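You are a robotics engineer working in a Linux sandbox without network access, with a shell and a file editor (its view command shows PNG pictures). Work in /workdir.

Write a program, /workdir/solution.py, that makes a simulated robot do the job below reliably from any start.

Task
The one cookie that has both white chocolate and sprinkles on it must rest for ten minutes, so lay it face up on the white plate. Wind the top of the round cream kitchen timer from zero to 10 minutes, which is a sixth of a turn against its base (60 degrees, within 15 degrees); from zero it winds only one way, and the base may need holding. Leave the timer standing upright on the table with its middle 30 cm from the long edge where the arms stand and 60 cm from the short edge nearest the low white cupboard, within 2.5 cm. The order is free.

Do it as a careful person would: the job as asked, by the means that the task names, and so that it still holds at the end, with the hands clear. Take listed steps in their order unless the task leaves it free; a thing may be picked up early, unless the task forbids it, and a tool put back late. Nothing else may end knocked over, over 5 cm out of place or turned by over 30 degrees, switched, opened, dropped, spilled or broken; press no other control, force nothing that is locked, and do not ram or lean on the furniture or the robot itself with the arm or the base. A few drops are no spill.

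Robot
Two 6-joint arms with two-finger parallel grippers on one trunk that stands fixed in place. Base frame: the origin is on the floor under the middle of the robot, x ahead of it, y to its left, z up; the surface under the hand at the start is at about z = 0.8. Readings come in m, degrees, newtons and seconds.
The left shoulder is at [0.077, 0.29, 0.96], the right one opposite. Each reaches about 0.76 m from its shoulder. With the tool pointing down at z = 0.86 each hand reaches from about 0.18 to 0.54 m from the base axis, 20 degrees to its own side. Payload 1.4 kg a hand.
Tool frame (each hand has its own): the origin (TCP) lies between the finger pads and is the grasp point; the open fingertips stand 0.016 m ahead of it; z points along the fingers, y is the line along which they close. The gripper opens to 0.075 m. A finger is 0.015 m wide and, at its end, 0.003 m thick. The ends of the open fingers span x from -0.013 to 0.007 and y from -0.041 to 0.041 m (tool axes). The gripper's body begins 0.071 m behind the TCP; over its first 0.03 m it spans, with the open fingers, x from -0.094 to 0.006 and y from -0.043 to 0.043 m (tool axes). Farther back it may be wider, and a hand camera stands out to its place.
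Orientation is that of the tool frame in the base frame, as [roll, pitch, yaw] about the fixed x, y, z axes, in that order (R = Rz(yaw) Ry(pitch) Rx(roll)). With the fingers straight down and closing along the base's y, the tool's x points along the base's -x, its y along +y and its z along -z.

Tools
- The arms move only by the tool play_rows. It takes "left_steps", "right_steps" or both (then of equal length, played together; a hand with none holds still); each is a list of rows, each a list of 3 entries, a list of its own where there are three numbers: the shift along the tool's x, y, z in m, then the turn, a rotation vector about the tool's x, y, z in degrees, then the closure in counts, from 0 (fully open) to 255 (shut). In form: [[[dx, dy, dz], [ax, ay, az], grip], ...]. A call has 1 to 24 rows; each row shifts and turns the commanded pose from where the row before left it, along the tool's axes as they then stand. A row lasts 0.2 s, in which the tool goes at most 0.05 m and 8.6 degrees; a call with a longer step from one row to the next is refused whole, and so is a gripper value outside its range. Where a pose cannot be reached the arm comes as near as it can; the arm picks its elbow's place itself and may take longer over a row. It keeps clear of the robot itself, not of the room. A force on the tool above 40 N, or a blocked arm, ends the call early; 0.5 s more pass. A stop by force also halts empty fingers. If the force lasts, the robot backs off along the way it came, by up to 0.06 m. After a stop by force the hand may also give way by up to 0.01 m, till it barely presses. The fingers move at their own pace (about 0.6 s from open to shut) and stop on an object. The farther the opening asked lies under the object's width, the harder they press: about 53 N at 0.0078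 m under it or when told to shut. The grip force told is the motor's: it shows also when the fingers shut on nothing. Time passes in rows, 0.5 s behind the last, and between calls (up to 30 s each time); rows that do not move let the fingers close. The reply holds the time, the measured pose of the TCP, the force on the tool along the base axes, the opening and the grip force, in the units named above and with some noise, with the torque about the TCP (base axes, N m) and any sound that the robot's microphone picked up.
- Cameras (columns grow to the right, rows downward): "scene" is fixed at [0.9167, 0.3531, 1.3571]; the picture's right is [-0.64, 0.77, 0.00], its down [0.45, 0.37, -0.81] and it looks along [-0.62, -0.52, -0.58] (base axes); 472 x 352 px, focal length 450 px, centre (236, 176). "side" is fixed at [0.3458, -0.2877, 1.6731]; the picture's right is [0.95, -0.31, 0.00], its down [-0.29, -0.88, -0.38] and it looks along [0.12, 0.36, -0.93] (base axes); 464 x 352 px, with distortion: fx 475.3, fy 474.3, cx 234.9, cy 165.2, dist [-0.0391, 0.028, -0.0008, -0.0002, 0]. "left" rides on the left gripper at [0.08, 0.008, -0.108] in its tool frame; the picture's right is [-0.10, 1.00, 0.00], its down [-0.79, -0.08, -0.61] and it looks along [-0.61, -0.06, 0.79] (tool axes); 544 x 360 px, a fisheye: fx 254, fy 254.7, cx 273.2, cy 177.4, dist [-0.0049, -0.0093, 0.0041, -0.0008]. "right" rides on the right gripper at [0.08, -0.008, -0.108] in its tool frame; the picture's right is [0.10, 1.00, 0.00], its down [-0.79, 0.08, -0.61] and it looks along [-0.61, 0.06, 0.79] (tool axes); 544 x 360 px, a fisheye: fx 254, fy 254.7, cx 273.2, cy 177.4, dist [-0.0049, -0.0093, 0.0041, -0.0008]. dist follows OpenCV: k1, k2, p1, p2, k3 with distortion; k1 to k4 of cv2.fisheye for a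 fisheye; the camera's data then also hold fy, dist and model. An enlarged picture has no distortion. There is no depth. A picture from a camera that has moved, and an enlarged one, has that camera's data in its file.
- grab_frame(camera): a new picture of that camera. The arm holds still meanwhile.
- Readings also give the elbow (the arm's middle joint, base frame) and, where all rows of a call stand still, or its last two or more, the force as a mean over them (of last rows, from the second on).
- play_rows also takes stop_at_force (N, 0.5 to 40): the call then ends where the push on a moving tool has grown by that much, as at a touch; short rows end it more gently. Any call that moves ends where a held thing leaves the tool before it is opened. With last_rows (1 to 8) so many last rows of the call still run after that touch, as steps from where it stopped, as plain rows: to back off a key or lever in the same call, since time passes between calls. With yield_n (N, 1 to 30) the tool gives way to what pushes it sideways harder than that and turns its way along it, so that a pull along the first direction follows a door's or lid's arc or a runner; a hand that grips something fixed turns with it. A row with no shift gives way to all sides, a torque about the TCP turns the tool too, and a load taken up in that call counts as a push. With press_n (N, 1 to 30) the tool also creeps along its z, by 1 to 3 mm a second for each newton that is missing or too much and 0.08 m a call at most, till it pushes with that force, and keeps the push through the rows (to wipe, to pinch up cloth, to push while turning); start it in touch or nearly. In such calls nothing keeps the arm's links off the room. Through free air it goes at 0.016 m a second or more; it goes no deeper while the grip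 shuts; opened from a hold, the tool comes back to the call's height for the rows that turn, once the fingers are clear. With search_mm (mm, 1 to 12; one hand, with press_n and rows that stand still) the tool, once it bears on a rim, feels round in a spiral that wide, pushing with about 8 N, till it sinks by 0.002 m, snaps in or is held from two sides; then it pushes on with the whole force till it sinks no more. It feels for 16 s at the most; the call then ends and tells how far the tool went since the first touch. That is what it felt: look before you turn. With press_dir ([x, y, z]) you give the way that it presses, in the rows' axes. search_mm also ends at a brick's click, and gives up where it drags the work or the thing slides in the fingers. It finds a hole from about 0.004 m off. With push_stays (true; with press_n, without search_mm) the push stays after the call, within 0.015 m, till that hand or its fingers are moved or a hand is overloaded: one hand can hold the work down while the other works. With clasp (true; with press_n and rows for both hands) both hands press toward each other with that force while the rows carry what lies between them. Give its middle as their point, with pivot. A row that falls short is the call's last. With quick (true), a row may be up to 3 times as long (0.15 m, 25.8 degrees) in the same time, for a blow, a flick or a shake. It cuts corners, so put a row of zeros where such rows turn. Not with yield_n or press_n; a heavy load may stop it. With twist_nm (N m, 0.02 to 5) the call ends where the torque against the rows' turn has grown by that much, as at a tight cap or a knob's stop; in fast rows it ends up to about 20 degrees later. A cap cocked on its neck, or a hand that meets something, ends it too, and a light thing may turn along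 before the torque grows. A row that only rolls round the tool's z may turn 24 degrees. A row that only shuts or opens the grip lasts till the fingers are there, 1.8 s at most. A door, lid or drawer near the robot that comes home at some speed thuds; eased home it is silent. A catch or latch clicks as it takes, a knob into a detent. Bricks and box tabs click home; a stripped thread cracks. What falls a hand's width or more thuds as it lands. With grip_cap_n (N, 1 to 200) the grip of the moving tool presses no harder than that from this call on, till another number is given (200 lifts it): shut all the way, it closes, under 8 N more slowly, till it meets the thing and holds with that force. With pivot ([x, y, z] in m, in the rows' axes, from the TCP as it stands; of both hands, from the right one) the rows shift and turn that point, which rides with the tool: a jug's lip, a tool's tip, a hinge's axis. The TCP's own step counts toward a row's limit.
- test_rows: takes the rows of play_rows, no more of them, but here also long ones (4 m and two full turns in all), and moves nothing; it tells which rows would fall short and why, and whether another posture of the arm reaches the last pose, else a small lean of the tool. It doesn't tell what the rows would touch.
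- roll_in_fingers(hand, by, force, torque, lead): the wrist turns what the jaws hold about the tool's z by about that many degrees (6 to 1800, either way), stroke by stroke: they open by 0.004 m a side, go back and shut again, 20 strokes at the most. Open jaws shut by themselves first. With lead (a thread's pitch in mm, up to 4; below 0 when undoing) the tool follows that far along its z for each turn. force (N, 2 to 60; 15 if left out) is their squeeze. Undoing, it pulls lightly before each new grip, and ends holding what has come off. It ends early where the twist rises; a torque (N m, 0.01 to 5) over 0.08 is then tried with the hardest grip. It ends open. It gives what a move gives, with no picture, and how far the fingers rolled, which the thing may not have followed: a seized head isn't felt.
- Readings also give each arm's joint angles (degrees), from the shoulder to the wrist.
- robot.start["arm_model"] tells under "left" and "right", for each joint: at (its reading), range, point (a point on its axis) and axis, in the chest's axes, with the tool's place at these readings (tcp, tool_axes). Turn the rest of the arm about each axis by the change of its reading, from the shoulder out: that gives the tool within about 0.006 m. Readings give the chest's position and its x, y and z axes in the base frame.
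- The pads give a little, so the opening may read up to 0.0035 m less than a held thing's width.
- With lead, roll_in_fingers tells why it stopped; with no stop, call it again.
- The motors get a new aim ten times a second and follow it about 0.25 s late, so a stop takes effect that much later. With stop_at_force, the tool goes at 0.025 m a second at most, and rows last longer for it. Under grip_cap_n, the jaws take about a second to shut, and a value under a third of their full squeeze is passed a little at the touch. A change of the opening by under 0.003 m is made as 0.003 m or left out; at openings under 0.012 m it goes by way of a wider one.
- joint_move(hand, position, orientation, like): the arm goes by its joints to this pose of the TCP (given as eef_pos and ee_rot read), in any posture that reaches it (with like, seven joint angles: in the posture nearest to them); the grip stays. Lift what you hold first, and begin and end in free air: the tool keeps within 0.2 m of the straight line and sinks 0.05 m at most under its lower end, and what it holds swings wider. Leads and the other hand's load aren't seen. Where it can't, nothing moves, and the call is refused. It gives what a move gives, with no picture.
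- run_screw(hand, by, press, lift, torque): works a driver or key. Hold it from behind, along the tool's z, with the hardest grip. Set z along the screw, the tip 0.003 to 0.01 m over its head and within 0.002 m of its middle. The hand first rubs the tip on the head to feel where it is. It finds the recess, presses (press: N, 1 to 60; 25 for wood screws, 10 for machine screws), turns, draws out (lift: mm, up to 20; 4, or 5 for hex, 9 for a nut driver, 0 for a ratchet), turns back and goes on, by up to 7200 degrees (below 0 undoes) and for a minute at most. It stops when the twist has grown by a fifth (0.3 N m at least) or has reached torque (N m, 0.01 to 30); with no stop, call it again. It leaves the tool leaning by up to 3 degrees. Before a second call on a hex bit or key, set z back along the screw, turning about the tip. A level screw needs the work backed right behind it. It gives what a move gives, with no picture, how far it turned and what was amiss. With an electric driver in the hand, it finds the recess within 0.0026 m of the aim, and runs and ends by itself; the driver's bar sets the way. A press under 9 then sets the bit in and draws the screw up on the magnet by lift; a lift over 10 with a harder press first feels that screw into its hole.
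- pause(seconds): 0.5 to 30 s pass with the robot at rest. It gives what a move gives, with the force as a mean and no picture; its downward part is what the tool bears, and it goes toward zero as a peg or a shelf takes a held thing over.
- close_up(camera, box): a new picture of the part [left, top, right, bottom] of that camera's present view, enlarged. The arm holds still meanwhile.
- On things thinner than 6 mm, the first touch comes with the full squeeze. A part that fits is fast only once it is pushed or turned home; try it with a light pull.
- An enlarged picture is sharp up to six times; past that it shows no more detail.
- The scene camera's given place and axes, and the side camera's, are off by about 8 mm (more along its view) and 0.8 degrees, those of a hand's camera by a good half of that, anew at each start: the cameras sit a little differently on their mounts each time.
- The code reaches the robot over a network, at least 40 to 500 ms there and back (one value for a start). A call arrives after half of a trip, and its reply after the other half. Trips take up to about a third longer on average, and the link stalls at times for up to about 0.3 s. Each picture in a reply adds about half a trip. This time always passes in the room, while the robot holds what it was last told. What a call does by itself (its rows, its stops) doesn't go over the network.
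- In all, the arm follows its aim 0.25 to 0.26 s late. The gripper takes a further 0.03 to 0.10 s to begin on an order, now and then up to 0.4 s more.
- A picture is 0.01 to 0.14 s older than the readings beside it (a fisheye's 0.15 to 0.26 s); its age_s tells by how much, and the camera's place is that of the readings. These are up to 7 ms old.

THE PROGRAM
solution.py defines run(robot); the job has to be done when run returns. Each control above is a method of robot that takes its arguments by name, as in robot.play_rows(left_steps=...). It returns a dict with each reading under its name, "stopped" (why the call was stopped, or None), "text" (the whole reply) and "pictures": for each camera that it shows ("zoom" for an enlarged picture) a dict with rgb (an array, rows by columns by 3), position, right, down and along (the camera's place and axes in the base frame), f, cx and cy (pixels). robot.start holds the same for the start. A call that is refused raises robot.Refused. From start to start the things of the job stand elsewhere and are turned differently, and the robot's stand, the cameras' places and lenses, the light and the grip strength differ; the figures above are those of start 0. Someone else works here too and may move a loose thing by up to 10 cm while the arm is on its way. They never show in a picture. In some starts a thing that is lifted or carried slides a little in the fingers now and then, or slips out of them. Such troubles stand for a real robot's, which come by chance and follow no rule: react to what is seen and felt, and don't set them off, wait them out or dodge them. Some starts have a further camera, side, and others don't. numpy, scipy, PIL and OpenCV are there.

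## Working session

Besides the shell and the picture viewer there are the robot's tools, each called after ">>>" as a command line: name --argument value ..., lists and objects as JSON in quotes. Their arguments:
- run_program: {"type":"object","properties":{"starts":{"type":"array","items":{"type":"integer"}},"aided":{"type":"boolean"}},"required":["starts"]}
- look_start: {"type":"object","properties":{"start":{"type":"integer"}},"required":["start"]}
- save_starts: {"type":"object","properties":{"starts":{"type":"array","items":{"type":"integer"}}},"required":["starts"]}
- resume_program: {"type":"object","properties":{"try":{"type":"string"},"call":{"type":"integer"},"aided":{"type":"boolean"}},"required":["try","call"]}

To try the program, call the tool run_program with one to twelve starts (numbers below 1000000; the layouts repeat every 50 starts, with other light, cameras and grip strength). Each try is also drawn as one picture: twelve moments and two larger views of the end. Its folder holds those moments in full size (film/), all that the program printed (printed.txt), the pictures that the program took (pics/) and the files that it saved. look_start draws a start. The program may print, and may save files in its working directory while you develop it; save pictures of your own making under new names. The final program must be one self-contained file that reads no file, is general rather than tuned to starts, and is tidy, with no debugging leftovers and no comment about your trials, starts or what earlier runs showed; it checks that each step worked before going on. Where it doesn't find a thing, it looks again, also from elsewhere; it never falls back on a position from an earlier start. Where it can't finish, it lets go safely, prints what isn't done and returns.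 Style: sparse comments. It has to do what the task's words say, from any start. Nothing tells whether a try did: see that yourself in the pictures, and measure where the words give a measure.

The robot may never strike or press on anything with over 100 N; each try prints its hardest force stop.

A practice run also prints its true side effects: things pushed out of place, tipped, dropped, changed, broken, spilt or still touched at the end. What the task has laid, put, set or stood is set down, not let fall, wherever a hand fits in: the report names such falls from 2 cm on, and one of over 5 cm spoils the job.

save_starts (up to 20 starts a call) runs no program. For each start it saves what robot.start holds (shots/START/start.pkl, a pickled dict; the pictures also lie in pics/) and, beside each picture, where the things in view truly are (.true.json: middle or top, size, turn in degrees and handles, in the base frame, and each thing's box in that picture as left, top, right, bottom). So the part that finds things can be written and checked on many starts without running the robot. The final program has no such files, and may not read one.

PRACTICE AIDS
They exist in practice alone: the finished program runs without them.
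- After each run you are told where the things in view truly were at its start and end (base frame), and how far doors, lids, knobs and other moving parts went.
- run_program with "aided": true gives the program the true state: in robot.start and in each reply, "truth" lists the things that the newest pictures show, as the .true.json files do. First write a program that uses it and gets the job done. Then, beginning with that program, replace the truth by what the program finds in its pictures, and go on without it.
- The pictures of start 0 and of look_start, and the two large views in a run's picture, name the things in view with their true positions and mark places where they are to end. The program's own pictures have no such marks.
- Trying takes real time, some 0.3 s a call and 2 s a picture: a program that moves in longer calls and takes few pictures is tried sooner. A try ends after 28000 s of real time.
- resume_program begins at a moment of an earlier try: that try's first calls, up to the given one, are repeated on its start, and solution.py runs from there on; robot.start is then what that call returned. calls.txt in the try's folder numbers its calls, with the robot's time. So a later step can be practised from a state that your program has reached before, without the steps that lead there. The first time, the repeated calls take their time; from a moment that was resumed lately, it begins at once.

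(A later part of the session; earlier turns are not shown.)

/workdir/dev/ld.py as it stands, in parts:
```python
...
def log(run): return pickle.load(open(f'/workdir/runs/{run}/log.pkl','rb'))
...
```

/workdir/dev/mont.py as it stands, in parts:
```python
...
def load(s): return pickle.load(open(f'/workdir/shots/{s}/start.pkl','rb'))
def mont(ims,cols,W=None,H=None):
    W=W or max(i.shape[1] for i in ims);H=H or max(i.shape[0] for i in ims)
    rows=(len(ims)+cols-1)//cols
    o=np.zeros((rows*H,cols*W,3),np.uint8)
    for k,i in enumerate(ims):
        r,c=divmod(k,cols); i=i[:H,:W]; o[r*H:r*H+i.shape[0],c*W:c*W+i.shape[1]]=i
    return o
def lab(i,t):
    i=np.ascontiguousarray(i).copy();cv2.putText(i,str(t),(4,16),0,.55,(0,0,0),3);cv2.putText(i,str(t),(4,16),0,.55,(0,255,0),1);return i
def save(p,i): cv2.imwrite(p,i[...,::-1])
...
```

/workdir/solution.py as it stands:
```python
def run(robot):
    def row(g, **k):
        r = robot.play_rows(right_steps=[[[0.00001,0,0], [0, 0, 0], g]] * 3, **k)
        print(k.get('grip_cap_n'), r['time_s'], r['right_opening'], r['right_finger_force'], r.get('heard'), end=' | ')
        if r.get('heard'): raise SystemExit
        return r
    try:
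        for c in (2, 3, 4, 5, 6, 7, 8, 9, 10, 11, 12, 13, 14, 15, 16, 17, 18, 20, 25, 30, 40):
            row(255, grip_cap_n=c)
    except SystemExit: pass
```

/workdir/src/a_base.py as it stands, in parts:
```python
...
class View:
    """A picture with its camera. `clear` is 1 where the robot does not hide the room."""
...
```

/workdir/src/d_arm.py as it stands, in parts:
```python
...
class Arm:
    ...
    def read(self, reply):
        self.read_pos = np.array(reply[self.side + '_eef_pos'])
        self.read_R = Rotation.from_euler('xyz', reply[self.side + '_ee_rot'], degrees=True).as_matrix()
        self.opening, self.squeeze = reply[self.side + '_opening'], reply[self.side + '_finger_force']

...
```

```bash
cd /workdir && cat src/e_job.py; cat dev/ld.py dev/trace.py dev/mk.sh; ls dev runs | head -120
```

```text
TIMER_HEIGHT, DIAL_GRIP = 0.062, 0.043
PLATE_RADIUS, PLATE_HEIGHT, PLATE_FLOOR = 0.085, 0.02, 0.005
COOKIE_RADIUS, COOKIE_HEIGHT = 0.027, 0.01
HOVER_Z = TABLE_Z + 0.085
FROM_LONG_EDGE, FROM_SHORT_EDGE = 0.30, 0.60
WINDING = 64  # a little over a sixth of a turn, as the timer starts to run down at once
RUN_DOWN = 360 / 3600

# The left hand's places for looking at the table: position, heading, tilt. The right hand's mirror them.
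LOOKOUTS = (((0.36, 0.10, 0.98), -40, 3), ((0.48, 0.16, 0.99), -10, 15), ((0.37, 0.31, 0.98), 35, 3))


class Way(collections.namedtuple('Way', 'cost arm spot heading tilt')):
    """How a hand comes down on a spot."""

    def stance(self, spot):
        """The pose in which the fingers' lowest corners are level with this spot and the pads straddle it."""
        sine, cosine = math.sin(math.radians(self.tilt)), math.cos(math.radians(self.tilt))
        return (spot + UP * (0.016 * cosine + 0.005 * sine) - toward(self.heading) * (0.002 + 0.008 * sine),
                tool_axes(self.heading, self.tilt))

    def hover(self):
        return self.stance(np.r_[self.spot[:2], HOVER_Z] - toward(self.heading) * (0.015 + 0.0008 * self.tilt))


def awkwardness(way, things):
    """The cost of a way; infinite if the arm can't come that way, or would touch something."""
    (low, R), (high, _) = way.stance(way.spot), way.hover()
    room = min(way.arm.room(low, R), way.arm.room(high, R))
    if room < 2:
        return math.inf
    gap = min(clearance(low + (high - low) * part, R, things) for part in (0, 0.3, 0.6))
    if gap < 0.002:
        return math.inf
    return ((max(20 - room, 0) / 8) ** 2 + (max(0.025 - gap, 0) / 0.007) ** 2 + ((way.tilt - 20) / 40) ** 2
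            + (wrap(way.heading - azimuth(way.spot - way.arm.foot)) / 70) ** 2)


def grasps(arm, spot, slack, things):
    """The usable ways onto a spot, or up to `slack` short of it."""
    headings = azimuth(spot - arm.foot) + np.arange(-90, 91, 10)
    for heading, tilt, short in itertools.product(headings, range(10, 67, 4), {0, slack / 2, slack}):
        way = Way(0, arm, spot - toward(heading) * short, heading, tilt)
        cost = awkwardness(way, things) + (short / 0.008) ** 2
        if cost < math.inf:
            yield way._replace(cost=cost)


def easiest(takes, puts, tipping, turn_cost):
    """The best pair of a way to take a thing and a way to put it, which tips it by so many degrees at most."""
    if not takes or not puts:
        return None
    a, b = (np.array([(way.cost, way.arm.sign, way.heading, way.tilt) for way in ways]).T for ways in (takes, puts))
    hands, turns, tips = b[1:, None] - a[1:, :, None]
    cost = a[0][:, None] + b[0] + turn_cost(turns) + abs(tips) / 3
    cost[(hands != 0) | (abs(tips) > tipping)] = math.inf
    i, j = np.unravel_index(cost.argmin(), cost.shape)
    return (takes[i], puts[j]) if cost[i, j] < math.inf else None


def distance_to_line(point, a, b):
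    part = np.clip((point - a)[:2] @ (b - a)[:2] / (apart(a, b) ** 2 + 1e-9), 0, 1)
    return apart(point, a + (b - a) * part)


def around(point, reach):
    return point[0] - reach, point[0] + reach, point[1] - reach, point[1] + reach


class Job:
    def __init__(self, robot):
        self.robot = robot
        self.left, self.right = self.arms = Arm(robot, 'left'), Arm(robot, 'right')
        self.scene_error = np.zeros(6)
        self.pattern = self.area = self.goal = None
        self.timer = self.plate = self.cookie = None
        self.zero = self.wound = 0
        self.read_at = None

    def clock(self):
        return self.robot.pause(seconds=0.5)['time_s']

    # Looking

    def scene(self):
        view = View(self.robot.grab_frame(camera='scene')['pictures']['scene'], 'scene')
        red = blur(view.rgb[..., 0].astype(np.float32), 1)
        view.clear = cv2.erode((red > 0.35 * np.percentile(red, 75)).astype(np.float32), np.ones((5, 5)))
        return view.moved(self.scene_error)

    def look(self, arm):
        """A picture from the hand, which also corrects the arm's pose where it shows enough of the table."""
        view = arm.picture()
        change, agree = register(view.moved(arm.error()), self.pattern, np.zeros(6), (12, 5), spread_of(1, 0.004))
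        if agree >= 20:
            arm.learn(view.levers, arm.error() + change)
        return view.moved(arm.error())

    def close_up(self, view, point, radius):
        """An enlarged picture of what lies round this point, or None if it is not in view."""
        middle, size = view.project(point), np.array(view.rgb.shape[1::-1])
        if (middle < 0).any() or (middle >= size).any():
            return None
        half = max(view.f[0] * radius / np.linalg.norm(point - view.pos), 20)
        box = np.r_[(middle - half).clip(0), np.minimum(middle + half, size)].astype(int).tolist()
        zoom = View(self.robot.close_up(camera=view.camera, box=box)['pictures']['zoom'], view.camera)
        zoom.pos, zoom.R = view.pos, view.R @ view.given_R.T @ zoom.R
        return zoom

    def lookouts(self, arm):
        for pos, heading, tilt in LOOKOUTS:
            arm.move(np.array(pos) * [1, arm.sign, 1], tool_axes(heading * arm.sign, tilt))
            yield
        arm.park()

    def survey(self):
        """Ties the pictures of both hands and the scene camera together, and measures from the table's edges."""
        views = []
        for arm in self.arms:
            shots = [arm.picture() for _ in self.lookouts(arm)]
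            arm.find_mount(shots)
            views += [arm.mounted(view) for view in shots]
        scene = self.scene()
        pattern, errors = grain(scene), []
        own = [[k for k, view in enumerate(views) if view.camera == arm.side] for arm in self.arms]
        for mine in own:
            trials = [(*register(views[k], pattern, np.r_[UP * yaw, 0, 0, 0], (26,), spread_of(4, 0.006)), k)
                      for k in mine[:2] for yaw in np.radians([-7, -3.5, 0, 3.5, 7])]
            error, _, best = max(trials, key=lambda trial: trial[1])
            offsets = fit_offsets([(views[best].levers, np.r_[error[:3], 0, 0, 0])])[0]
            errors += [register(views[k], pattern, views[k].levers @ offsets, (16,), spread_of(4, 0.006))[0]
                       for k in mine]

        def prior(x):
            rests = [fit_offsets([(views[k].levers, x[k]) for k in mine])[1] / spread_of(0.3, 0.002) for mine in own]
            return np.r_[np.ravel(rests), x[:-1, 3:].ravel() / 0.005, x[-1] / spread_of(0.8, 0.008)]

        errors = adjust(views + [scene], errors + [np.zeros(6)], prior)
        for arm, mine in zip(self.arms, own):
            for k in mine:
                arm.learn(views[k].levers, errors[k])
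        views = [view.moved(error) for view, error in zip(views + [scene], errors)]
        self.scene_error, self.pattern = errors[-1], mosaic(views)
        near = table_edge(views, 180, (-0.35, 0.35), (-0.42, -0.11))
        right = table_edge(views, -90, (0.32, 0.75), (0.25, 0.62))
        if not near or not right:
            raise Setback('the edges of the table were not found')
        normals, depths = np.array([near[0][:2], right[0][:2]]), np.array([near[1], right[1]])
        self.goal = np.r_[np.linalg.solve(normals, depths - [FROM_LONG_EDGE, FROM_SHORT_EDGE]), TABLE_Z]
        x, y = np.linalg.solve(normals, depths)
        self.area = x, x + 0.68, y, y + 0.88

    def sight_timer(self, view, guess, reach=0.014):
        """The timer's foot and its enlarged picture, if it stands about there."""
        zoom = self.close_up(view, guess + UP * 0.035, 0.042 + reach)
        if zoom:
            likeness, foot = fit_timer(zoom, guess, reach, 0.002 if view.camera == 'scene' else 0.008)
            if likeness > 0.55:
                return foot, zoom
        return None

    def find_timer(self, view):
        guesses = pale_discs(view, self.area, 0.029, 0.055, 0.04)
        if self.timer is not None:
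            guesses = [self.timer] + sorted(guesses, key=lambda guess: apart(guess, self.timer) > 0.13)
        for guess in guesses:
            seen = self.sight_timer(view, guess)
            if seen:
                foot, zoom = seen
                self.zero = zero_likeness(zoom, foot).argmax()
                return np.r_[foot[:2], TABLE_Z]
        return None

    def find_plate(self, view):
        found = pale_discs(view, self.area, PLATE_RADIUS, PLATE_HEIGHT, 0.28)
        return found[0] if found else None

    def floor(self, point):
        """The height of what a thing at this point lies on."""
        if self.plate is None or apart(point, self.plate) > PLATE_RADIUS + 0.01:
            return TABLE_Z
        return TABLE_Z + np.interp(apart(point, self.plate), [0.035, PLATE_RADIUS], [PLATE_FLOOR, 0.016])

    def sight_cookie(self, view, guess, least):
        """How plainly this place shows the cookie with chocolate and sprinkles, and where its middle is."""
        floor = self.floor(guess)
        zoom = self.close_up(view, np.r_[guess[:2], floor], 0.06)
        if zoom:
            points, rim, topping = cookie_scores(zoom, around(guess, 0.06), 0.001, floor)
            topping = cv2.dilate(topping, np.ones((9, 9)))
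            rim = np.where((topping > least) & (apart(points, guess) < 0.025), np.nan_to_num(rim), 0)
            if rim.max() > 0.18:
                return topping.flat[rim.argmax()], np.r_[points.reshape(-1, 3)[rim.argmax(), :2], floor]
        return None

    def find_cookie(self, view):
        seen = self.cookie is not None and self.sight_cookie(view, self.cookie, 0.2)
        if seen:
            return seen[1]
        points, rim, topping = cookie_scores(view, self.area, 0.002, TABLE_Z + 0.002)
        guesses = peaks(np.minimum(rim * 0.7, topping), points, 0.08, 0.03)[:3]
        seen = [self.sight_cookie(view, guess, 0.29) for guess in guesses]
        return max(filter(None, seen), key=lambda s: s[0], default=(0, None))[1]

    def views(self):
        yield self.scene()
        for arm in self.arms:
            for _ in self.lookouts(arm):
                yield self.look(arm)

    def find_things(self):
        """Looks with the scene camera and, for what that doesn't show, with the hands."""
        missing = {'plate': self.find_plate, 'timer': self.find_timer, 'cookie': self.find_cookie}
        for view in self.views():
            for name, find in list(missing.items()):
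                place = find(view)
                if place is not None:
                    setattr(self, name, place)
                    del missing[name]
            if not missing:
                break
        for arm in self.arms:
            arm.park()
        if missing:
            raise Setback('not found: ' + ', '.join(missing))

    # Handling

    def obstacles(self, *names):
        sizes = {'timer': (TIMER_RADIUS, TIMER_HEIGHT), 'plate': (PLATE_RADIUS, PLATE_HEIGHT),
                 'cookie': (COOKIE_RADIUS, COOKIE_HEIGHT)}
        return [(getattr(self, name), *sizes[name]) for name in names]

    def ways(self, arms, spot, slack, *beside):
        things = self.obstacles(*beside)
        return [way for arm in arms for way in grasps(arm, spot, slack, things)]

    def take_timer(self, way):
        """Closes in on the dial by sight and grips it. Gives the timer's foot as the hand sees it."""
        arm, foot, short = way.arm, self.timer, apart(way.spot, self.timer)
        arm.glide(*way.hover())
        for back in (0.035, short, short):
            seen = self.sight_timer(self.look(arm), foot)
            if not seen or apart(seen[0], foot) > 0.025:
                raise Setback('the timer is no longer where it was')
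            foot = seen[0]
            arm.settle(*way.stance(foot + UP * DIAL_GRIP - toward(way.heading) * back),
                       within=0.0025 if back == short else 0.004, step=0.012)
        arm.fingers(0, cap=45)
        if abs(arm.opening - 0.06) > 0.006:
            raise Setback('the fingers did not close on the dial')
        return foot

    def release(self, arm, opening=OPEN):
        arm.fingers(opening)
        pos, R = arm.pose()
        arm.move(np.r_[pos[:2] - 0.03 * R[:2, 2], HOVER_Z + 0.02], R, 0.015)
        arm.grip = 0

    def carry_timer(self, mark):
        """Stands the timer at its place, turning its mark toward the left arm as far as that comes easily."""
        facing = azimuth(self.left.foot - self.goal)
        pair = easiest(self.ways(self.arms, self.timer + UP * DIAL_GRIP, 0.016, 'plate', 'cookie'),
                       self.ways(self.arms, self.goal + UP * DIAL_GRIP, 0, 'plate', 'cookie'), 0,
                       lambda by: ((abs(wrap(mark + by - facing)) - 40).clip(0) / 40) ** 2 + (by / 150) ** 2)
        if not pair:
            raise Unfinished('the timer is out of reach')
        take, put = pair
        arm, short = take.arm, apart(take.spot, self.timer)
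        over_plate = distance_to_line(self.plate, self.timer, self.goal) < PLATE_RADIUS + TIMER_RADIUS
        lift = UP * (0.034 if over_plate else 0.018)
        self.take_timer(take)
        self.read_at = None
        pos, R = arm.pose()
        arm.settle(pos + lift, R, within=0.005, step=0.007)
        pos, R = put.stance(put.spot - toward(put.heading) * short)
        arm.glide(pos + lift, R)
        self.timer = self.goal
        seen = self.sight_timer(self.look(arm), self.goal + lift)
        if seen:
            pos = arm.pose()[0] + self.goal - seen[0]
        arm.touch_down(pos, R, 0.002)
        self.release(arm)

    def take_cookie(self, way):
        """Closes in by sight, rests the fingertips on either side of the cookie and pinches it."""
        arm, cookie = way.arm, self.cookie

        def sighted(within):
            seen = self.sight_cookie(self.look(arm), cookie, 0.12)
            if not seen or apart(seen[1], cookie) > within:
                raise Setback('the cookie is no longer where it was')
            return seen[1]

        arm.glide(*way.hover())
        cookie = sighted(0.015)
        arm.settle(*way.stance(cookie + UP * 0.022), within=0.004, step=0.012)
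        cookie = sighted(0.01)
        arm.touch_down(*way.stance(cookie), 0.008)
        if arm.pose()[0][2] > way.stance(cookie)[0][2] + 0.005:
            raise Setback('something is under the fingers')
        sighted(0.008)
        arm.pinch(0.061, 0.047)
        if not arm.holding():
            raise Setback('the fingers did not close on the cookie')

    def lay_cookie(self):
        def easiest_with(takes):
            arms = [arm for arm in self.arms if any(take.arm is arm for take in takes)]
            pair = easiest(takes, self.ways(arms, self.plate + UP * PLATE_FLOOR, 0.02, 'timer'), 24,
                           lambda by: (by / 100) ** 2)
            if not pair:
                raise Unfinished('no hand can bring the cookie to the plate')
            return pair

        beside = ['timer'] if self.cookie[2] > TABLE_Z else ['timer', 'plate']
        take, put = easiest_with(self.ways(self.arms, self.cookie, 0, *beside))
        arm = take.arm
        self.take_cookie(take)
        high = TABLE_Z + PLATE_HEIGHT + 0.013
        arm.settle(*take.stance(np.r_[arm.pose()[0][:2] + (take.spot - take.stance(take.spot)[0])[:2], high]),
                   within=0.005, step=0.007)
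        for _ in range(3):
            dip = COOKIE_RADIUS * math.sin(math.radians(abs(put.tilt - take.tilt)))
            arm.glide(*put.stance(np.r_[put.spot[:2], high + dip]))
            plate = self.find_plate(self.scene())
            if plate is None or apart(plate, self.plate) < 0.012:
                break
            self.plate = plate
            put = easiest_with([take])[1]
        self.cookie = put.spot
        arm.touch_down(*put.stance(put.spot), 0.003)
        self.release(arm, arm.opening + 0.01)

    def read_dial(self):
        """Reads how far the dial is wound, from a side that shows the mark on the base. False if no side does."""
        arm = self.left
        ways = [Way(0, arm, self.timer, heading, tilt) for heading in range(-120, 121, 10) for tilt in (30, 40, 50)]
        ways = [way for way in ways if arm.room(*way.hover()) > 10]
        mark = self.zero + self.wound
        while ways:
            way = min(ways, key=lambda w: max(abs(wrap(w.heading + 180 - mark)), 20) + w.tilt / 10
                      + abs(wrap(w.heading - azimuth(self.timer - arm.foot))) / 10)
            ways = [other for other in ways if abs(other.heading - way.heading) > 45]
            arm.glide(*way.hover())
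            seen = self.sight_timer(self.look(arm), self.timer)
            if not seen or apart(seen[0], self.goal) > 0.018:
                raise Setback('the timer is not at its place')
            foot, zoom = seen
            mark_seen = find_mark(zoom, foot)
            if mark_seen is not None:
                readings = np.arange(-8, 112)
                zeros = (round(mark_seen) - readings) % 360
                best = zero_likeness(zoom, foot)[zeros].argmax()
                self.zero, self.wound, self.read_at = zeros[best], readings[best], self.clock()
                return True
        return False

    def twist_dial(self, by):
        """Turns the dial clockwise. The hand presses down meanwhile, so that the table holds the base."""
        arm, things = self.left, self.obstacles('plate', 'cookie')
        ways = self.ways([arm], self.timer + UP * DIAL_GRIP, 0, 'plate', 'cookie')
        ways = [way._replace(cost=way.cost + awkwardness(way._replace(heading=way.heading - by), things)) for way in ways]
        way = min(ways, key=lambda w: w.cost, default=None)
        if not way or way.cost == math.inf:
            raise Unfinished('there is no room to wind the timer')
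        foot = self.take_timer(way)
        self.zero, self.wound, self.read_at = self.zero - by, self.wound + by, None
        start = arm.pose()
        arm.shift(-UP * 0.028)
        for _ in range(4):
            pos, R = arm.pose()
            rest = by + math.degrees(rotvec(R @ start[1].T)[2])
            if abs(rest) < 1.5:
                break
            Q = turn(-UP * math.radians(rest))
            arm.move(foot + Q @ (pos - foot), Q @ R, spin=4)
        arm.shift(UP * (0.028 - start[0][2] + arm.pose()[0][2]))
        self.release(arm)

    def wind(self):
        for _ in range(4):
            if not self.read_dial():
                return self.carry_timer(azimuth(self.goal - self.left.foot))
            if abs(self.wound - WINDING) <= 6:
                return
            self.twist_dial(WINDING - self.wound)

    def let_go(self):
        """Sets down what a hand still holds, opens it and takes it away."""
        for arm in self.arms:
            if arm.holding():
                pos, R = arm.pose()
                with contextlib.suppress(Setback):
                    arm.touch_down(np.r_[pos[:2], TABLE_Z], R, 0)
            if arm.grip:
                self.release(arm)
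            arm.park()

    def undone(self):
        """What is left to do, by the last look."""
        wound = self.read_at is not None and abs(self.wound - RUN_DOWN * (self.clock() - self.read_at) - 62) <= 9
        placed = self.timer is not None and apart(self.timer, self.goal) < (0.015 if self.wound > 30 else 0.01)
        laid = self.cookie is not None and self.plate is not None and apart(self.cookie, self.plate) < 0.04
        return [step for step, done in (('stand the timer at its place', placed), ('lay the cookie on the plate', laid),
                                        ('wind the timer', wound)) if not done]

    def work(self):
        for _ in range(14):
            try:
                self.let_go()
                if self.goal is None:
                    self.survey()
                self.find_things()
                steps = self.undone()
                if not steps:
                    return
                if steps[0].startswith('stand') and apart(self.cookie, self.goal) > 0.08:
                    self.carry_timer(self.zero + self.wound)
                elif any(step.startswith('lay') for step in steps):
                    self.lay_cookie()
                else:
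                    self.wind()
            except Setback as setback:
                print(f'Looking again: {setback}.')
        raise Unfinished('too many setbacks')


def run(robot):
    job = Job(robot)
    try:
        job.work()
        print('Done.')
    except (Unfinished, robot.Refused) as reason:
        job.let_go()
        print(f'Stopped: {reason}. Not done: {", ".join(job.undone())}.')
import sys,pickle,json,glob,os
sys.path.insert(0,'/workdir/dev')
from mont import *
from truth import truth
import numpy as np
np.set_printoptions(suppress=True,linewidth=200,precision=4)
def log(run): return pickle.load(open(f'/workdir/runs/{run}/log.pkl','rb'))
def true_goal(T):
    if 'pine work table' in T: return np.array(T['pine work table']['top'])-[.24,.18,0]
    for n,p in (('cream gift card',(.58,-.375)),('sheet of baking paper',(.67,.294)),('gold twist tie',(.58,-.286))):
        if n in T: return np.r_[np.array(T[n]['centre'][:2])-p+[.53,.12],.8]


import pickle, time, functools, traceback
LOG, LINES = [], []
class Rec:
    def __init__(self, robot):
        self._r = robot; self.start = robot.start; self.Refused = robot.Refused; self.t = 0; LOG.append(('start', {}, robot.start))
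    def __getattr__(self, name):
        f = getattr(self._r, name)
        def g(**kw):
            r = f(**kw); LOG.append((name, kw, r)); CLOCK[0] = r.get('time_s', CLOCK[0])
            if r.get('heard'): LINES.append('HEARD %s' % r['heard']); print('heard', r['heard'], len(LOG) - 1)
            return r
        return g
CLOCK = [0]; DEPTH = [0]; VIEWS = {}
def _s(x):
    if isinstance(x, View): return 'V%d' % _keep(x)
    if isinstance(x, Arm): return x.side
    if isinstance(x, Way): return 'W(%s c%.1f %s h%.0f t%.0f)' % (x.arm.side, x.cost, _s(x.spot), x.heading, x.tilt)
    if isinstance(x, np.ndarray) and x.shape == (3, 3): return 'R(h%.1f t%.1f r%.1f)' % (azimuth(x[:, 1]) - 90, math.degrees(math.acos(-x[2, 2])), math.degrees(math.asin(x[2, 1])))
    if isinstance(x, np.ndarray): return str((x * 1000).round(1).tolist()) if x.size < 7 else 'arr'
    if isinstance(x, (float, np.floating)): return '%.3f' % x
    if isinstance(x, (list, tuple)): return '(' + ' '.join(_s(y) for y in x[:6]) + ')'
    return 'f' if callable(x) else str(x)
def _keep(v):
    VIEWS.setdefault(id(v), (len(VIEWS), v)); return VIEWS[id(v)][0]
def _trace(owner, name, post=None):
    f = owner[name] if isinstance(owner, dict) else getattr(owner, name)
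    @functools.wraps(f)
    def g(*a, **k):
        at = len(LINES); LINES.append('%3d %5.1f %s%s(%s)' % (len(LOG), CLOCK[0], '  ' * DEPTH[0], name, ', '.join(_s(x) for x in a if not isinstance(x, Job)))); DEPTH[0] += 1
        try:
            r = f(*a, **k); LINES[at] += ('' if r is None else ' -> ' + _s(r)) + (' ' + post(*a) if post else ''); return r
        except Exception as e:
            LINES[at] += ' !! %r' % e; raise
        finally: DEPTH[0] -= 1
    if isinstance(owner, dict): owner[name] = g
    else: setattr(owner, name, g)
_pose = lambda a, *_: '@ %s o%.1f/%.1f f%s' % (_s(a.pose()), a.opening * 1000, a.squeeze, LOG[-1][2].get(a.side + '_wrist_force'))
for _n in ('move', 'fingers'): _trace(Arm, _n, _pose)
for _n in ('settle', 'glide', 'touch_down', 'park', 'pinch'): _trace(Arm, _n)
_trace(Arm, 'find_mount', lambda a, v: _s(a.mount))
_trace(Job, 'survey', lambda j: 'goal %s offs %s' % (_s(j.goal), [np.degrees(a.offsets).round(1).tolist() for a in j.arms]))
_trace(Job, 'read_dial', lambda j: 'zero %s wound %s' % (j.zero, j.wound))
_trace(Job, 'look', lambda j, a: 'err ' + _s(a.error()[3:]) + ' rest ' + _s(a.rest[3:]) + ' n%d' % len(a.samples))
for _n in ('sight_timer', 'find_timer', 'find_plate', 'sight_cookie', 'find_cookie', 'find_things', 'take_cookie', 'take_timer', 'carry_timer', 'lay_cookie', 'twist_dial', 'wind'): _trace(Job, _n)
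for _n in ('fit_timer', 'find_mark'): _trace(globals(), _n)
_run = run
def run(robot):
    try: _run(Rec(robot))
    finally:
        open('trace.txt', 'w').write('\n'.join(LINES) + '\n')
        pickle.dump(LOG, open('log.pkl', 'wb')); pickle.dump({k: v.__dict__ for k, v in VIEWS.values()}, open('views.pkl', 'wb'))
cd /workdir; cat src/a_base.py src/b_reg.py src/c_find.py src/d_arm.py src/e_job.py > solution.py
[ "$1" = final ] || cat dev/trace.py >> solution.py
for f in "$@"; do [ -f "dev/$f.py" ] && cat "dev/$f.py" >> solution.py; done
python -c "import ast;ast.parse(open('/workdir/solution.py').read())"
dev:
arm0.py
base.py
ds.py
e1.py
e2.py
e2b.py
e3.py
e4.py
e5.py
fitbox.py
ld.py
mk.sh
mont.py
rec.py
reg.py
t_cal.py
t_cmd.py
t_f1.py
t_f2.py
t_f3.py
t_j.py
t_j2.py
t_plan.py
t_reach.py
t_reg.py
trace.py
truth.py
v1.py
v2.py
v3.py
v4.py
x1.py
x2.py

runs:
003_start0
004_start0
004_start1
004_start7
005_start20
006_start20
007_start10
008_start18
009_start10
010_start18
011_start10
012_start10
012_start14
012_start2
012_start23
012_start27
012_start4
012_start5
012_start6
012_start8
012_start9
013_start0
014_start0
015_start0
016_start0
017_start0
018_start0
019_start0
020_start0
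021_start0
022_start0
023_start0
024_start0
025_start0
026_start0
027_start0
028_start0
029_start0
030_start0
031_start1
031_start2
031_start3
031_start4
031_start5
031_start6
031_start7
031_start8
032_start5
```

```bash
cd /workdir && cat dev/mont.py dev/truth.py; for s in 3 4 6 7; do echo == $s; grep -n "cookie\|survey" runs/031_start$s/trace.txt | head -12; done; cat shots/3/*scene*.true.json | head -c 2500; ls shots/3 shots/3/pics
```

```text
import pickle,sys,cv2,numpy as np
def load(s): return pickle.load(open(f'/workdir/shots/{s}/start.pkl','rb'))
def mont(ims,cols,W=None,H=None):
    W=W or max(i.shape[1] for i in ims);H=H or max(i.shape[0] for i in ims)
    rows=(len(ims)+cols-1)//cols
    o=np.zeros((rows*H,cols*W,3),np.uint8)
    for k,i in enumerate(ims):
        r,c=divmod(k,cols); i=i[:H,:W]; o[r*H:r*H+i.shape[0],c*W:c*W+i.shape[1]]=i
    return o
def lab(i,t):
    i=np.ascontiguousarray(i).copy();cv2.putText(i,str(t),(4,16),0,.55,(0,0,0),3);cv2.putText(i,str(t),(4,16),0,.55,(0,255,0),1);return i
def save(p,i): cv2.imwrite(p,i[...,::-1])
if __name__=='__main__':
    cam=sys.argv[1];a,b=int(sys.argv[2]),int(sys.argv[3])
    ims=[lab(load(s)['pictures'][cam]['rgb'],s) for s in range(a,b) if cam in load(s)['pictures']]
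    save(f'/workdir/view/m_{cam}_{a}.png',mont(ims,4))
import json,glob,os,sys
def truth(s):
    T={}
    for f in glob.glob(f'/workdir/shots/{s}/pics/*.true.json'):
        cam=f.split('_')[-1].split('.')[0]
        for t in json.load(open(f))['things']:
            e=T.setdefault(t['name'],dict(t,boxes={}))
            if 'box' in t: e['boxes'][cam]=t['box']
    return T
if __name__=='__main__':
  import collections,pickle
  C=collections.Counter()
  for s in range(50):
    if not os.path.exists(f'shots/{s}'): continue
    T=truth(s); C.update(T.keys())
    d=pickle.load(open(f'shots/{s}/start.pkl','rb'))
    g=lambda n:T[n].get('centre',T[n].get('top')) if n in T else None
    tb=[(k,v['top'],v['size'],v['yaw']) for k,v in T.items() if 'top' in v]
    print(s,'S' if 'side' in d['pictures'] else '-','ck',g('sprinkled dipped cookie')[:2],'pl',g('side plate')[:2],'tm',g('kitchen timer')[:2],'card',g('cream gift card'),tb, d['chest position'])
  print(C)
== 3
5:  3   4.1 survey() goal [463.8, 166.6, 800.0] offs [[0.9, 0.3, -1.1, 1.1, 1.4, -3.9], [-0.5, 0.1, -0.6, 0.4, -1.2, -0.9]]
23: 20  23.3   find_cookie(V6) -> [776.5, -124.0, 800.0]
24: 20  23.3     sight_cookie(V6, [337.5, -16.0, 800.0], 0.290) -> (0.332 [334.5, -16.0, 800.0])
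25: 21  23.3     sight_cookie(V6, [781.5, -178.0, 800.0], 0.290) -> (0.432 [779.5, -179.0, 800.0])
26: 22  23.3     sight_cookie(V6, [781.5, -126.0, 800.0], 0.290) -> (0.445 [776.5, -124.0, 800.0])
87: 63 117.8   find_cookie(V16) -> [776.5, -124.0, 800.0]
88: 63 117.8     sight_cookie(V16, [776.5, -124.0, 800.0], 0.200) -> (0.447 [776.5, -124.0, 800.0])
91: 64 117.8 lay_cookie() !! Unfinished('no hand can bring the cookie to the plate')
== 4
5:  3   4.0 survey() goal [532.5, 169.7, 800.0] offs [[0.0, -0.5, 0.1, -0.7, 0.0, 1.7], [-0.4, -1.9, 1.8, -2.8, -2.4, -2.2]]
25: 21  20.2   find_cookie(V6) -> [828.5, -133.1, 800.0]
26: 21  20.2     sight_cookie(V6, [406.5, -31.1, 800.0], 0.290) -> (0.410 [408.5, -32.1, 800.0])
27: 22  20.2     sight_cookie(V6, [588.5, -279.1, 800.0], 0.290) -> (0.291 [587.5, -279.1, 800.0])
28: 23  20.2     sight_cookie(V6, [804.5, -135.1, 800.0], 0.290) -> (0.460 [828.5, -133.1, 800.0])
112: 77 111.3   find_cookie(V17) -> [828.5, -133.1, 800.0]
113: 77 111.3     sight_cookie(V17, [828.5, -133.1, 800.0], 0.200) -> (0.464 [828.5, -133.1, 800.0])
122: 82 130.3 lay_cookie() !! Unfinished('no hand can bring the cookie to the plate')
== 6
5:  3   4.5 survey() goal [525.0, 171.6, 800.0] offs [[0.1, 1.7, -2.0, 4.0, -0.1, 0.5], [0.2, 1.2, -1.4, 2.8, -0.1, -2.9]]
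23: 20  24.0   find_cookie(V6) -> [803.3, -103.0, 800.0]
24: 20  24.0     sight_cookie(V6, [352.3, 9.0, 800.0], 0.290) -> (0.393 [355.3, 8.0, 800.0])
25: 21  24.0     sight_cookie(V6, [718.3, 301.0, 800.0], 0.290)
26: 22  24.0     sight_cookie(V6, [814.3, -125.0, 800.0], 0.290) -> (0.475 [803.3, -103.0, 800.0])
82: 58 115.3   find_cookie(V16) -> [803.3, -103.0, 800.0]
83: 58 115.3     sight_cookie(V16, [803.3, -103.0, 800.0], 0.200) -> (0.473 [803.3, -103.0, 800.0])
86: 59 115.3 lay_cookie() !! Unfinished('no hand can bring the cookie to the plate')
== 7
5:  3   4.3 survey() goal [526.5, 217.9, 800.0] offs [[-1.5, 0.7, -1.5, 2.1, -3.9, 1.7], [0.9, -0.4, -0.1, 0.3, 1.5, -0.1]]
23: 20  24.8   find_cookie(V6) -> [822.5, -43.5, 800.0]
24: 20  24.8     sight_cookie(V6, [378.5, -89.5, 800.0], 0.290) -> (0.428 [375.5, -88.5, 800.0])
25: 21  24.8     sight_cookie(V6, [652.5, 318.5, 800.0], 0.290) -> (0.290 [652.5, 318.5, 800.0])
26: 22  24.8     sight_cookie(V6, [838.5, -31.5, 800.0], 0.290) -> (0.450 [822.5, -43.5, 800.0])
89: 65 125.2   find_cookie(V16) -> [822.5, -43.5, 800.0]
90: 65 125.2     sight_cookie(V16, [822.5, -43.5, 800.0], 0.200) -> (0.452 [822.5, -43.5, 800.0])
93: 66 125.2 lay_cookie() !! Unfinished('no hand can bring the cookie to the plate')
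shots/3:
pics
start.pkl

shots/3/pics:
000_left.json
000_left.png
000_left.true.json
000_right.json
000_right.png
000_right.true.json
000_scene.json
000_scene.png
000_scene.true.json
000_side.json
000_side.png
000_side.true.jsoncat: 'shots/3/*scene*.true.json': No such file or directory
```

```bash
cd /workdir && cat > dev/vw.py <<'E'
import sys; sys.path.insert(0,'/workdir/dev')
from ld import *
exec(''.join(open(f'/workdir/src/{n}.py').read() for n in ('a_base','b_reg','c_find','d_arm','e_job')))
def views(run):
    out={}
    for k,d in pickle.load(open(f'/workdir/runs/{run}/views.pkl','rb')).items():
        v=View.__new__(View); v.__dict__.update(d); out[k]=v
    return out
def zooms(run): return [(k,r['pictures']['zoom']) for k,(n,kw,r) in enumerate(log(run)) if n=='close_up']
E
python - <<'E'
exec(open('dev/vw.py').read())
ims=[]
for s in (3,4,6,7):
    L=log(f'031_start{s}')
    ims.append(lab(views(f'031_start{s}')[6].rgb,s))
    z=[p for k,p in zooms(f'031_start{s}') if k<24][-3:]
    ims+=[cv2.resize(p['rgb'],(352,352)) for p in z]
save('view/a.png',mont(ims,4))
E
```

```text
(no output)
```

View /workdir/view/a.png

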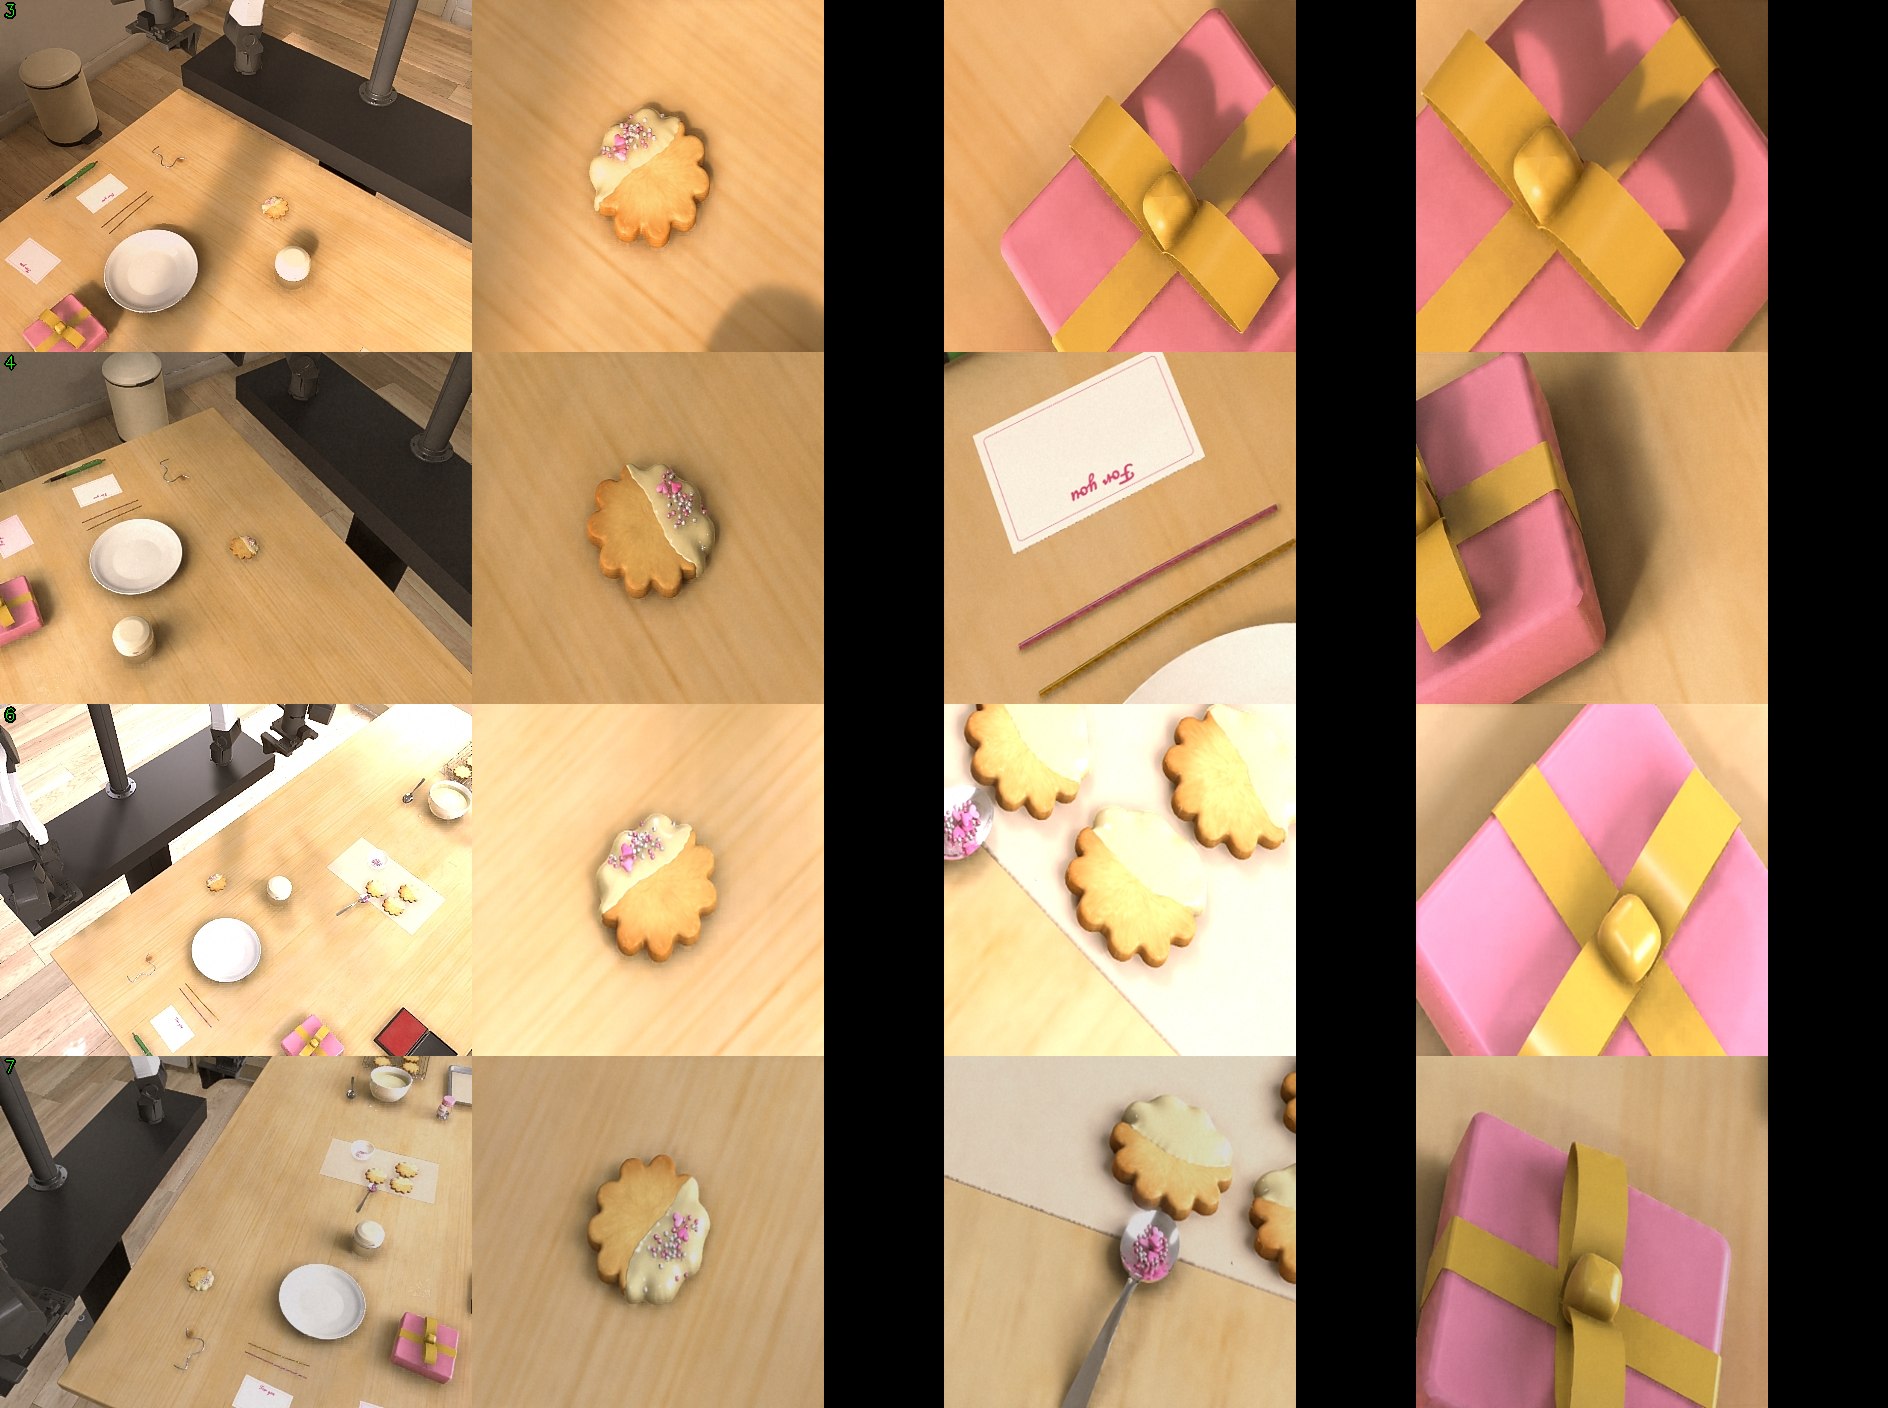

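```bash
cd /workdir && python - <<'E'
exec(open('dev/vw.py').read())
for r in sorted(os.listdir('runs')):
    if os.path.exists(f'runs/{r}/log.pkl'):
        try:
            L=log(r)
            c=collections.Counter(kw['camera'] for n,kw,_ in L if n=='close_up')
            print(r,len(L),dict(c))
        except Exception as e: print(r,'err',str(e)[:50])
E
sed -n 1,60p dev/e5.py
```

```text
004_start0 135 {'side': 4, 'scene': 4}
004_start1 135 {'side': 4, 'scene': 4}
004_start7 135 {'side': 4, 'scene': 4}
005_start20 27 {}
006_start20 26 {}
007_start10 28 {}
008_start18 5 {'scene': 1}
009_start10 14 {}
011_start10 26 {}
012_start10 38 {'right': 1, 'left': 2, 'scene': 2, 'side': 2}
012_start14 38 {'right': 1, 'left': 2, 'scene': 2, 'side': 2}
012_start2 38 {'right': 1, 'left': 2, 'scene': 2, 'side': 2}
012_start23 38 {'right': 1, 'left': 2, 'scene': 2, 'side': 2}
012_start27 38 {'right': 1, 'left': 2, 'scene': 2, 'side': 2}
012_start4 38 {'right': 1, 'left': 2, 'scene': 2, 'side': 2}
012_start5 38 {'right': 1, 'left': 2, 'scene': 2, 'side': 2}
012_start6 38 {'right': 1, 'left': 2, 'scene': 2, 'side': 2}
012_start8 38 {'right': 1, 'left': 2, 'scene': 2, 'side': 2}
012_start9 38 {'right': 1, 'left': 2, 'scene': 2, 'side': 2}
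013_start0 283 {'scene': 55, 'left': 4, 'right': 20}
029_start0 20 {'scene': 1}
030_start0 156 {'scene': 12, 'left': 9, 'right': 3}
031_start1 272 {'scene': 17, 'left': 25, 'right': 5}
031_start2 237 {'scene': 16, 'left': 11, 'right': 10}
031_start3 64 {'scene': 6, 'left': 4}
031_start4 82 {'scene': 17, 'left': 5}
031_start5 132 {'scene': 16, 'left': 5, 'right': 3}
031_start6 59 {'scene': 6, 'left': 4}
031_start7 66 {'scene': 6, 'left': 4}
031_start8 202 {'scene': 30, 'left': 14}


def run(robot):
    robot = Rec(robot)
    try:
        A = {s: Arm(robot, s) for s in ('left', 'right')}
        T = {t['name']: np.array(t['centre']) for t in robot.start['truth'] if 'centre' in t}
        def fresh(r):
            T.update({t['name']: np.array(t['centre']) for t in r['truth'] if 'centre' in t})
        park = lambda a, sg: a.go([0.21, sg * 0.38, 0.97], tool_axes(0, 0), step=.045)
        park(A['left'], 1)
        for s, sg in (('right', -1), ('left', 1)):
            a = A[s]; robot.tag = 'survey'
            for k, (p, hd, tl) in enumerate([((.36, .10, .98), 40, 3), ((.48, .16, .99), 10, 15), ((.37, .31, .98), -35, 3)]):
                a.go(np.array(p) * [1, sg, 1], tool_axes(-sg * hd, tl), step=.045)
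                robot.grab_frame(camera=s)
                if k == 0:
                    robot.tag = 'fingers'; robot.close_up(camera=s, box=[173, 90, 373, 210]); robot.tag = 'survey'
            park(a, sg)
        robot.tag = 'fixed'
        for cam in ('scene', 'side'):
            if cam not in robot.start['pictures']: continue
            robot.tag = 'fixed'
            r = robot.grab_frame(camera=cam); fresh(r); v = View(r['pictures'][cam])
            for n, c in (('timer', T['kitchen timer'] + UP * .015), ('cookie', T['sprinkled dipped cookie'])):
                px = v.project(c); h = .06 * v.f[0] / np.linalg.norm(c - v.pos); H, W = v.rgb.shape[:2]
                robot.tag = n
                robot.close_up(camera=cam, box=[int(max(0, px[0] - h * 1.33)), int(max(0, px[1] - h)), int(min(W, px[0] + h * 1.33)), int(min(H, px[1] + h))])
        a = A['left']; robot.tag = 'timer'
        for back, up, dh in ((.09, .09, 0), (.07, .043, 0), (.07, .043, 40)):
            c = T['kitchen timer'] * [1, 1, 0] + UP * .8
            h = math.degrees(math.atan2(c[1] - .3, c[0] - .06)) + dh; d = np.array([math.cos(math.radians(h)), math.sin(math.radians(h)), 0])
            tl = next((t for t in range(25, 56, 5) if a.room(c + UP * .055, tool_axes(h, t)) > 12), 55)
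            R = tool_axes(h, tl)
            fresh(a.go(c - d * back + UP * (up + .016), R)); r = robot.grab_frame(camera='left')
            v = View(r['pictures']['left']); px = v.project(c + UP * .03)
            if dh == 0 and up < .05: robot.close_up(camera='left', box=[int(px[0] - 90), int(max(0, px[1] - 90)), int(px[0] + 90), int(px[1] + 90)])
        a.go(a.aim + UP * .08, a.aim_R); park(a, 1)
        a = A['right']; robot.tag = 'cookie'
        for up, tl in ((.09, 25), (.045, 40)):
            c = T['sprinkled dipped cookie'] * [1, 1, 0] + UP * .8
            h = math.degrees(math.atan2(c[1] + .3, c[0] - .06)); R = tool_axes(h, tl)
            fresh(a.go(c + UP * (up + .016) - R[:, 2] * [1, 1, 0] * .03, R)); robot.grab_frame(camera='right')
        a.go(a.aim + UP * .08, a.aim_R)
    finally:
        robot.dump()
```

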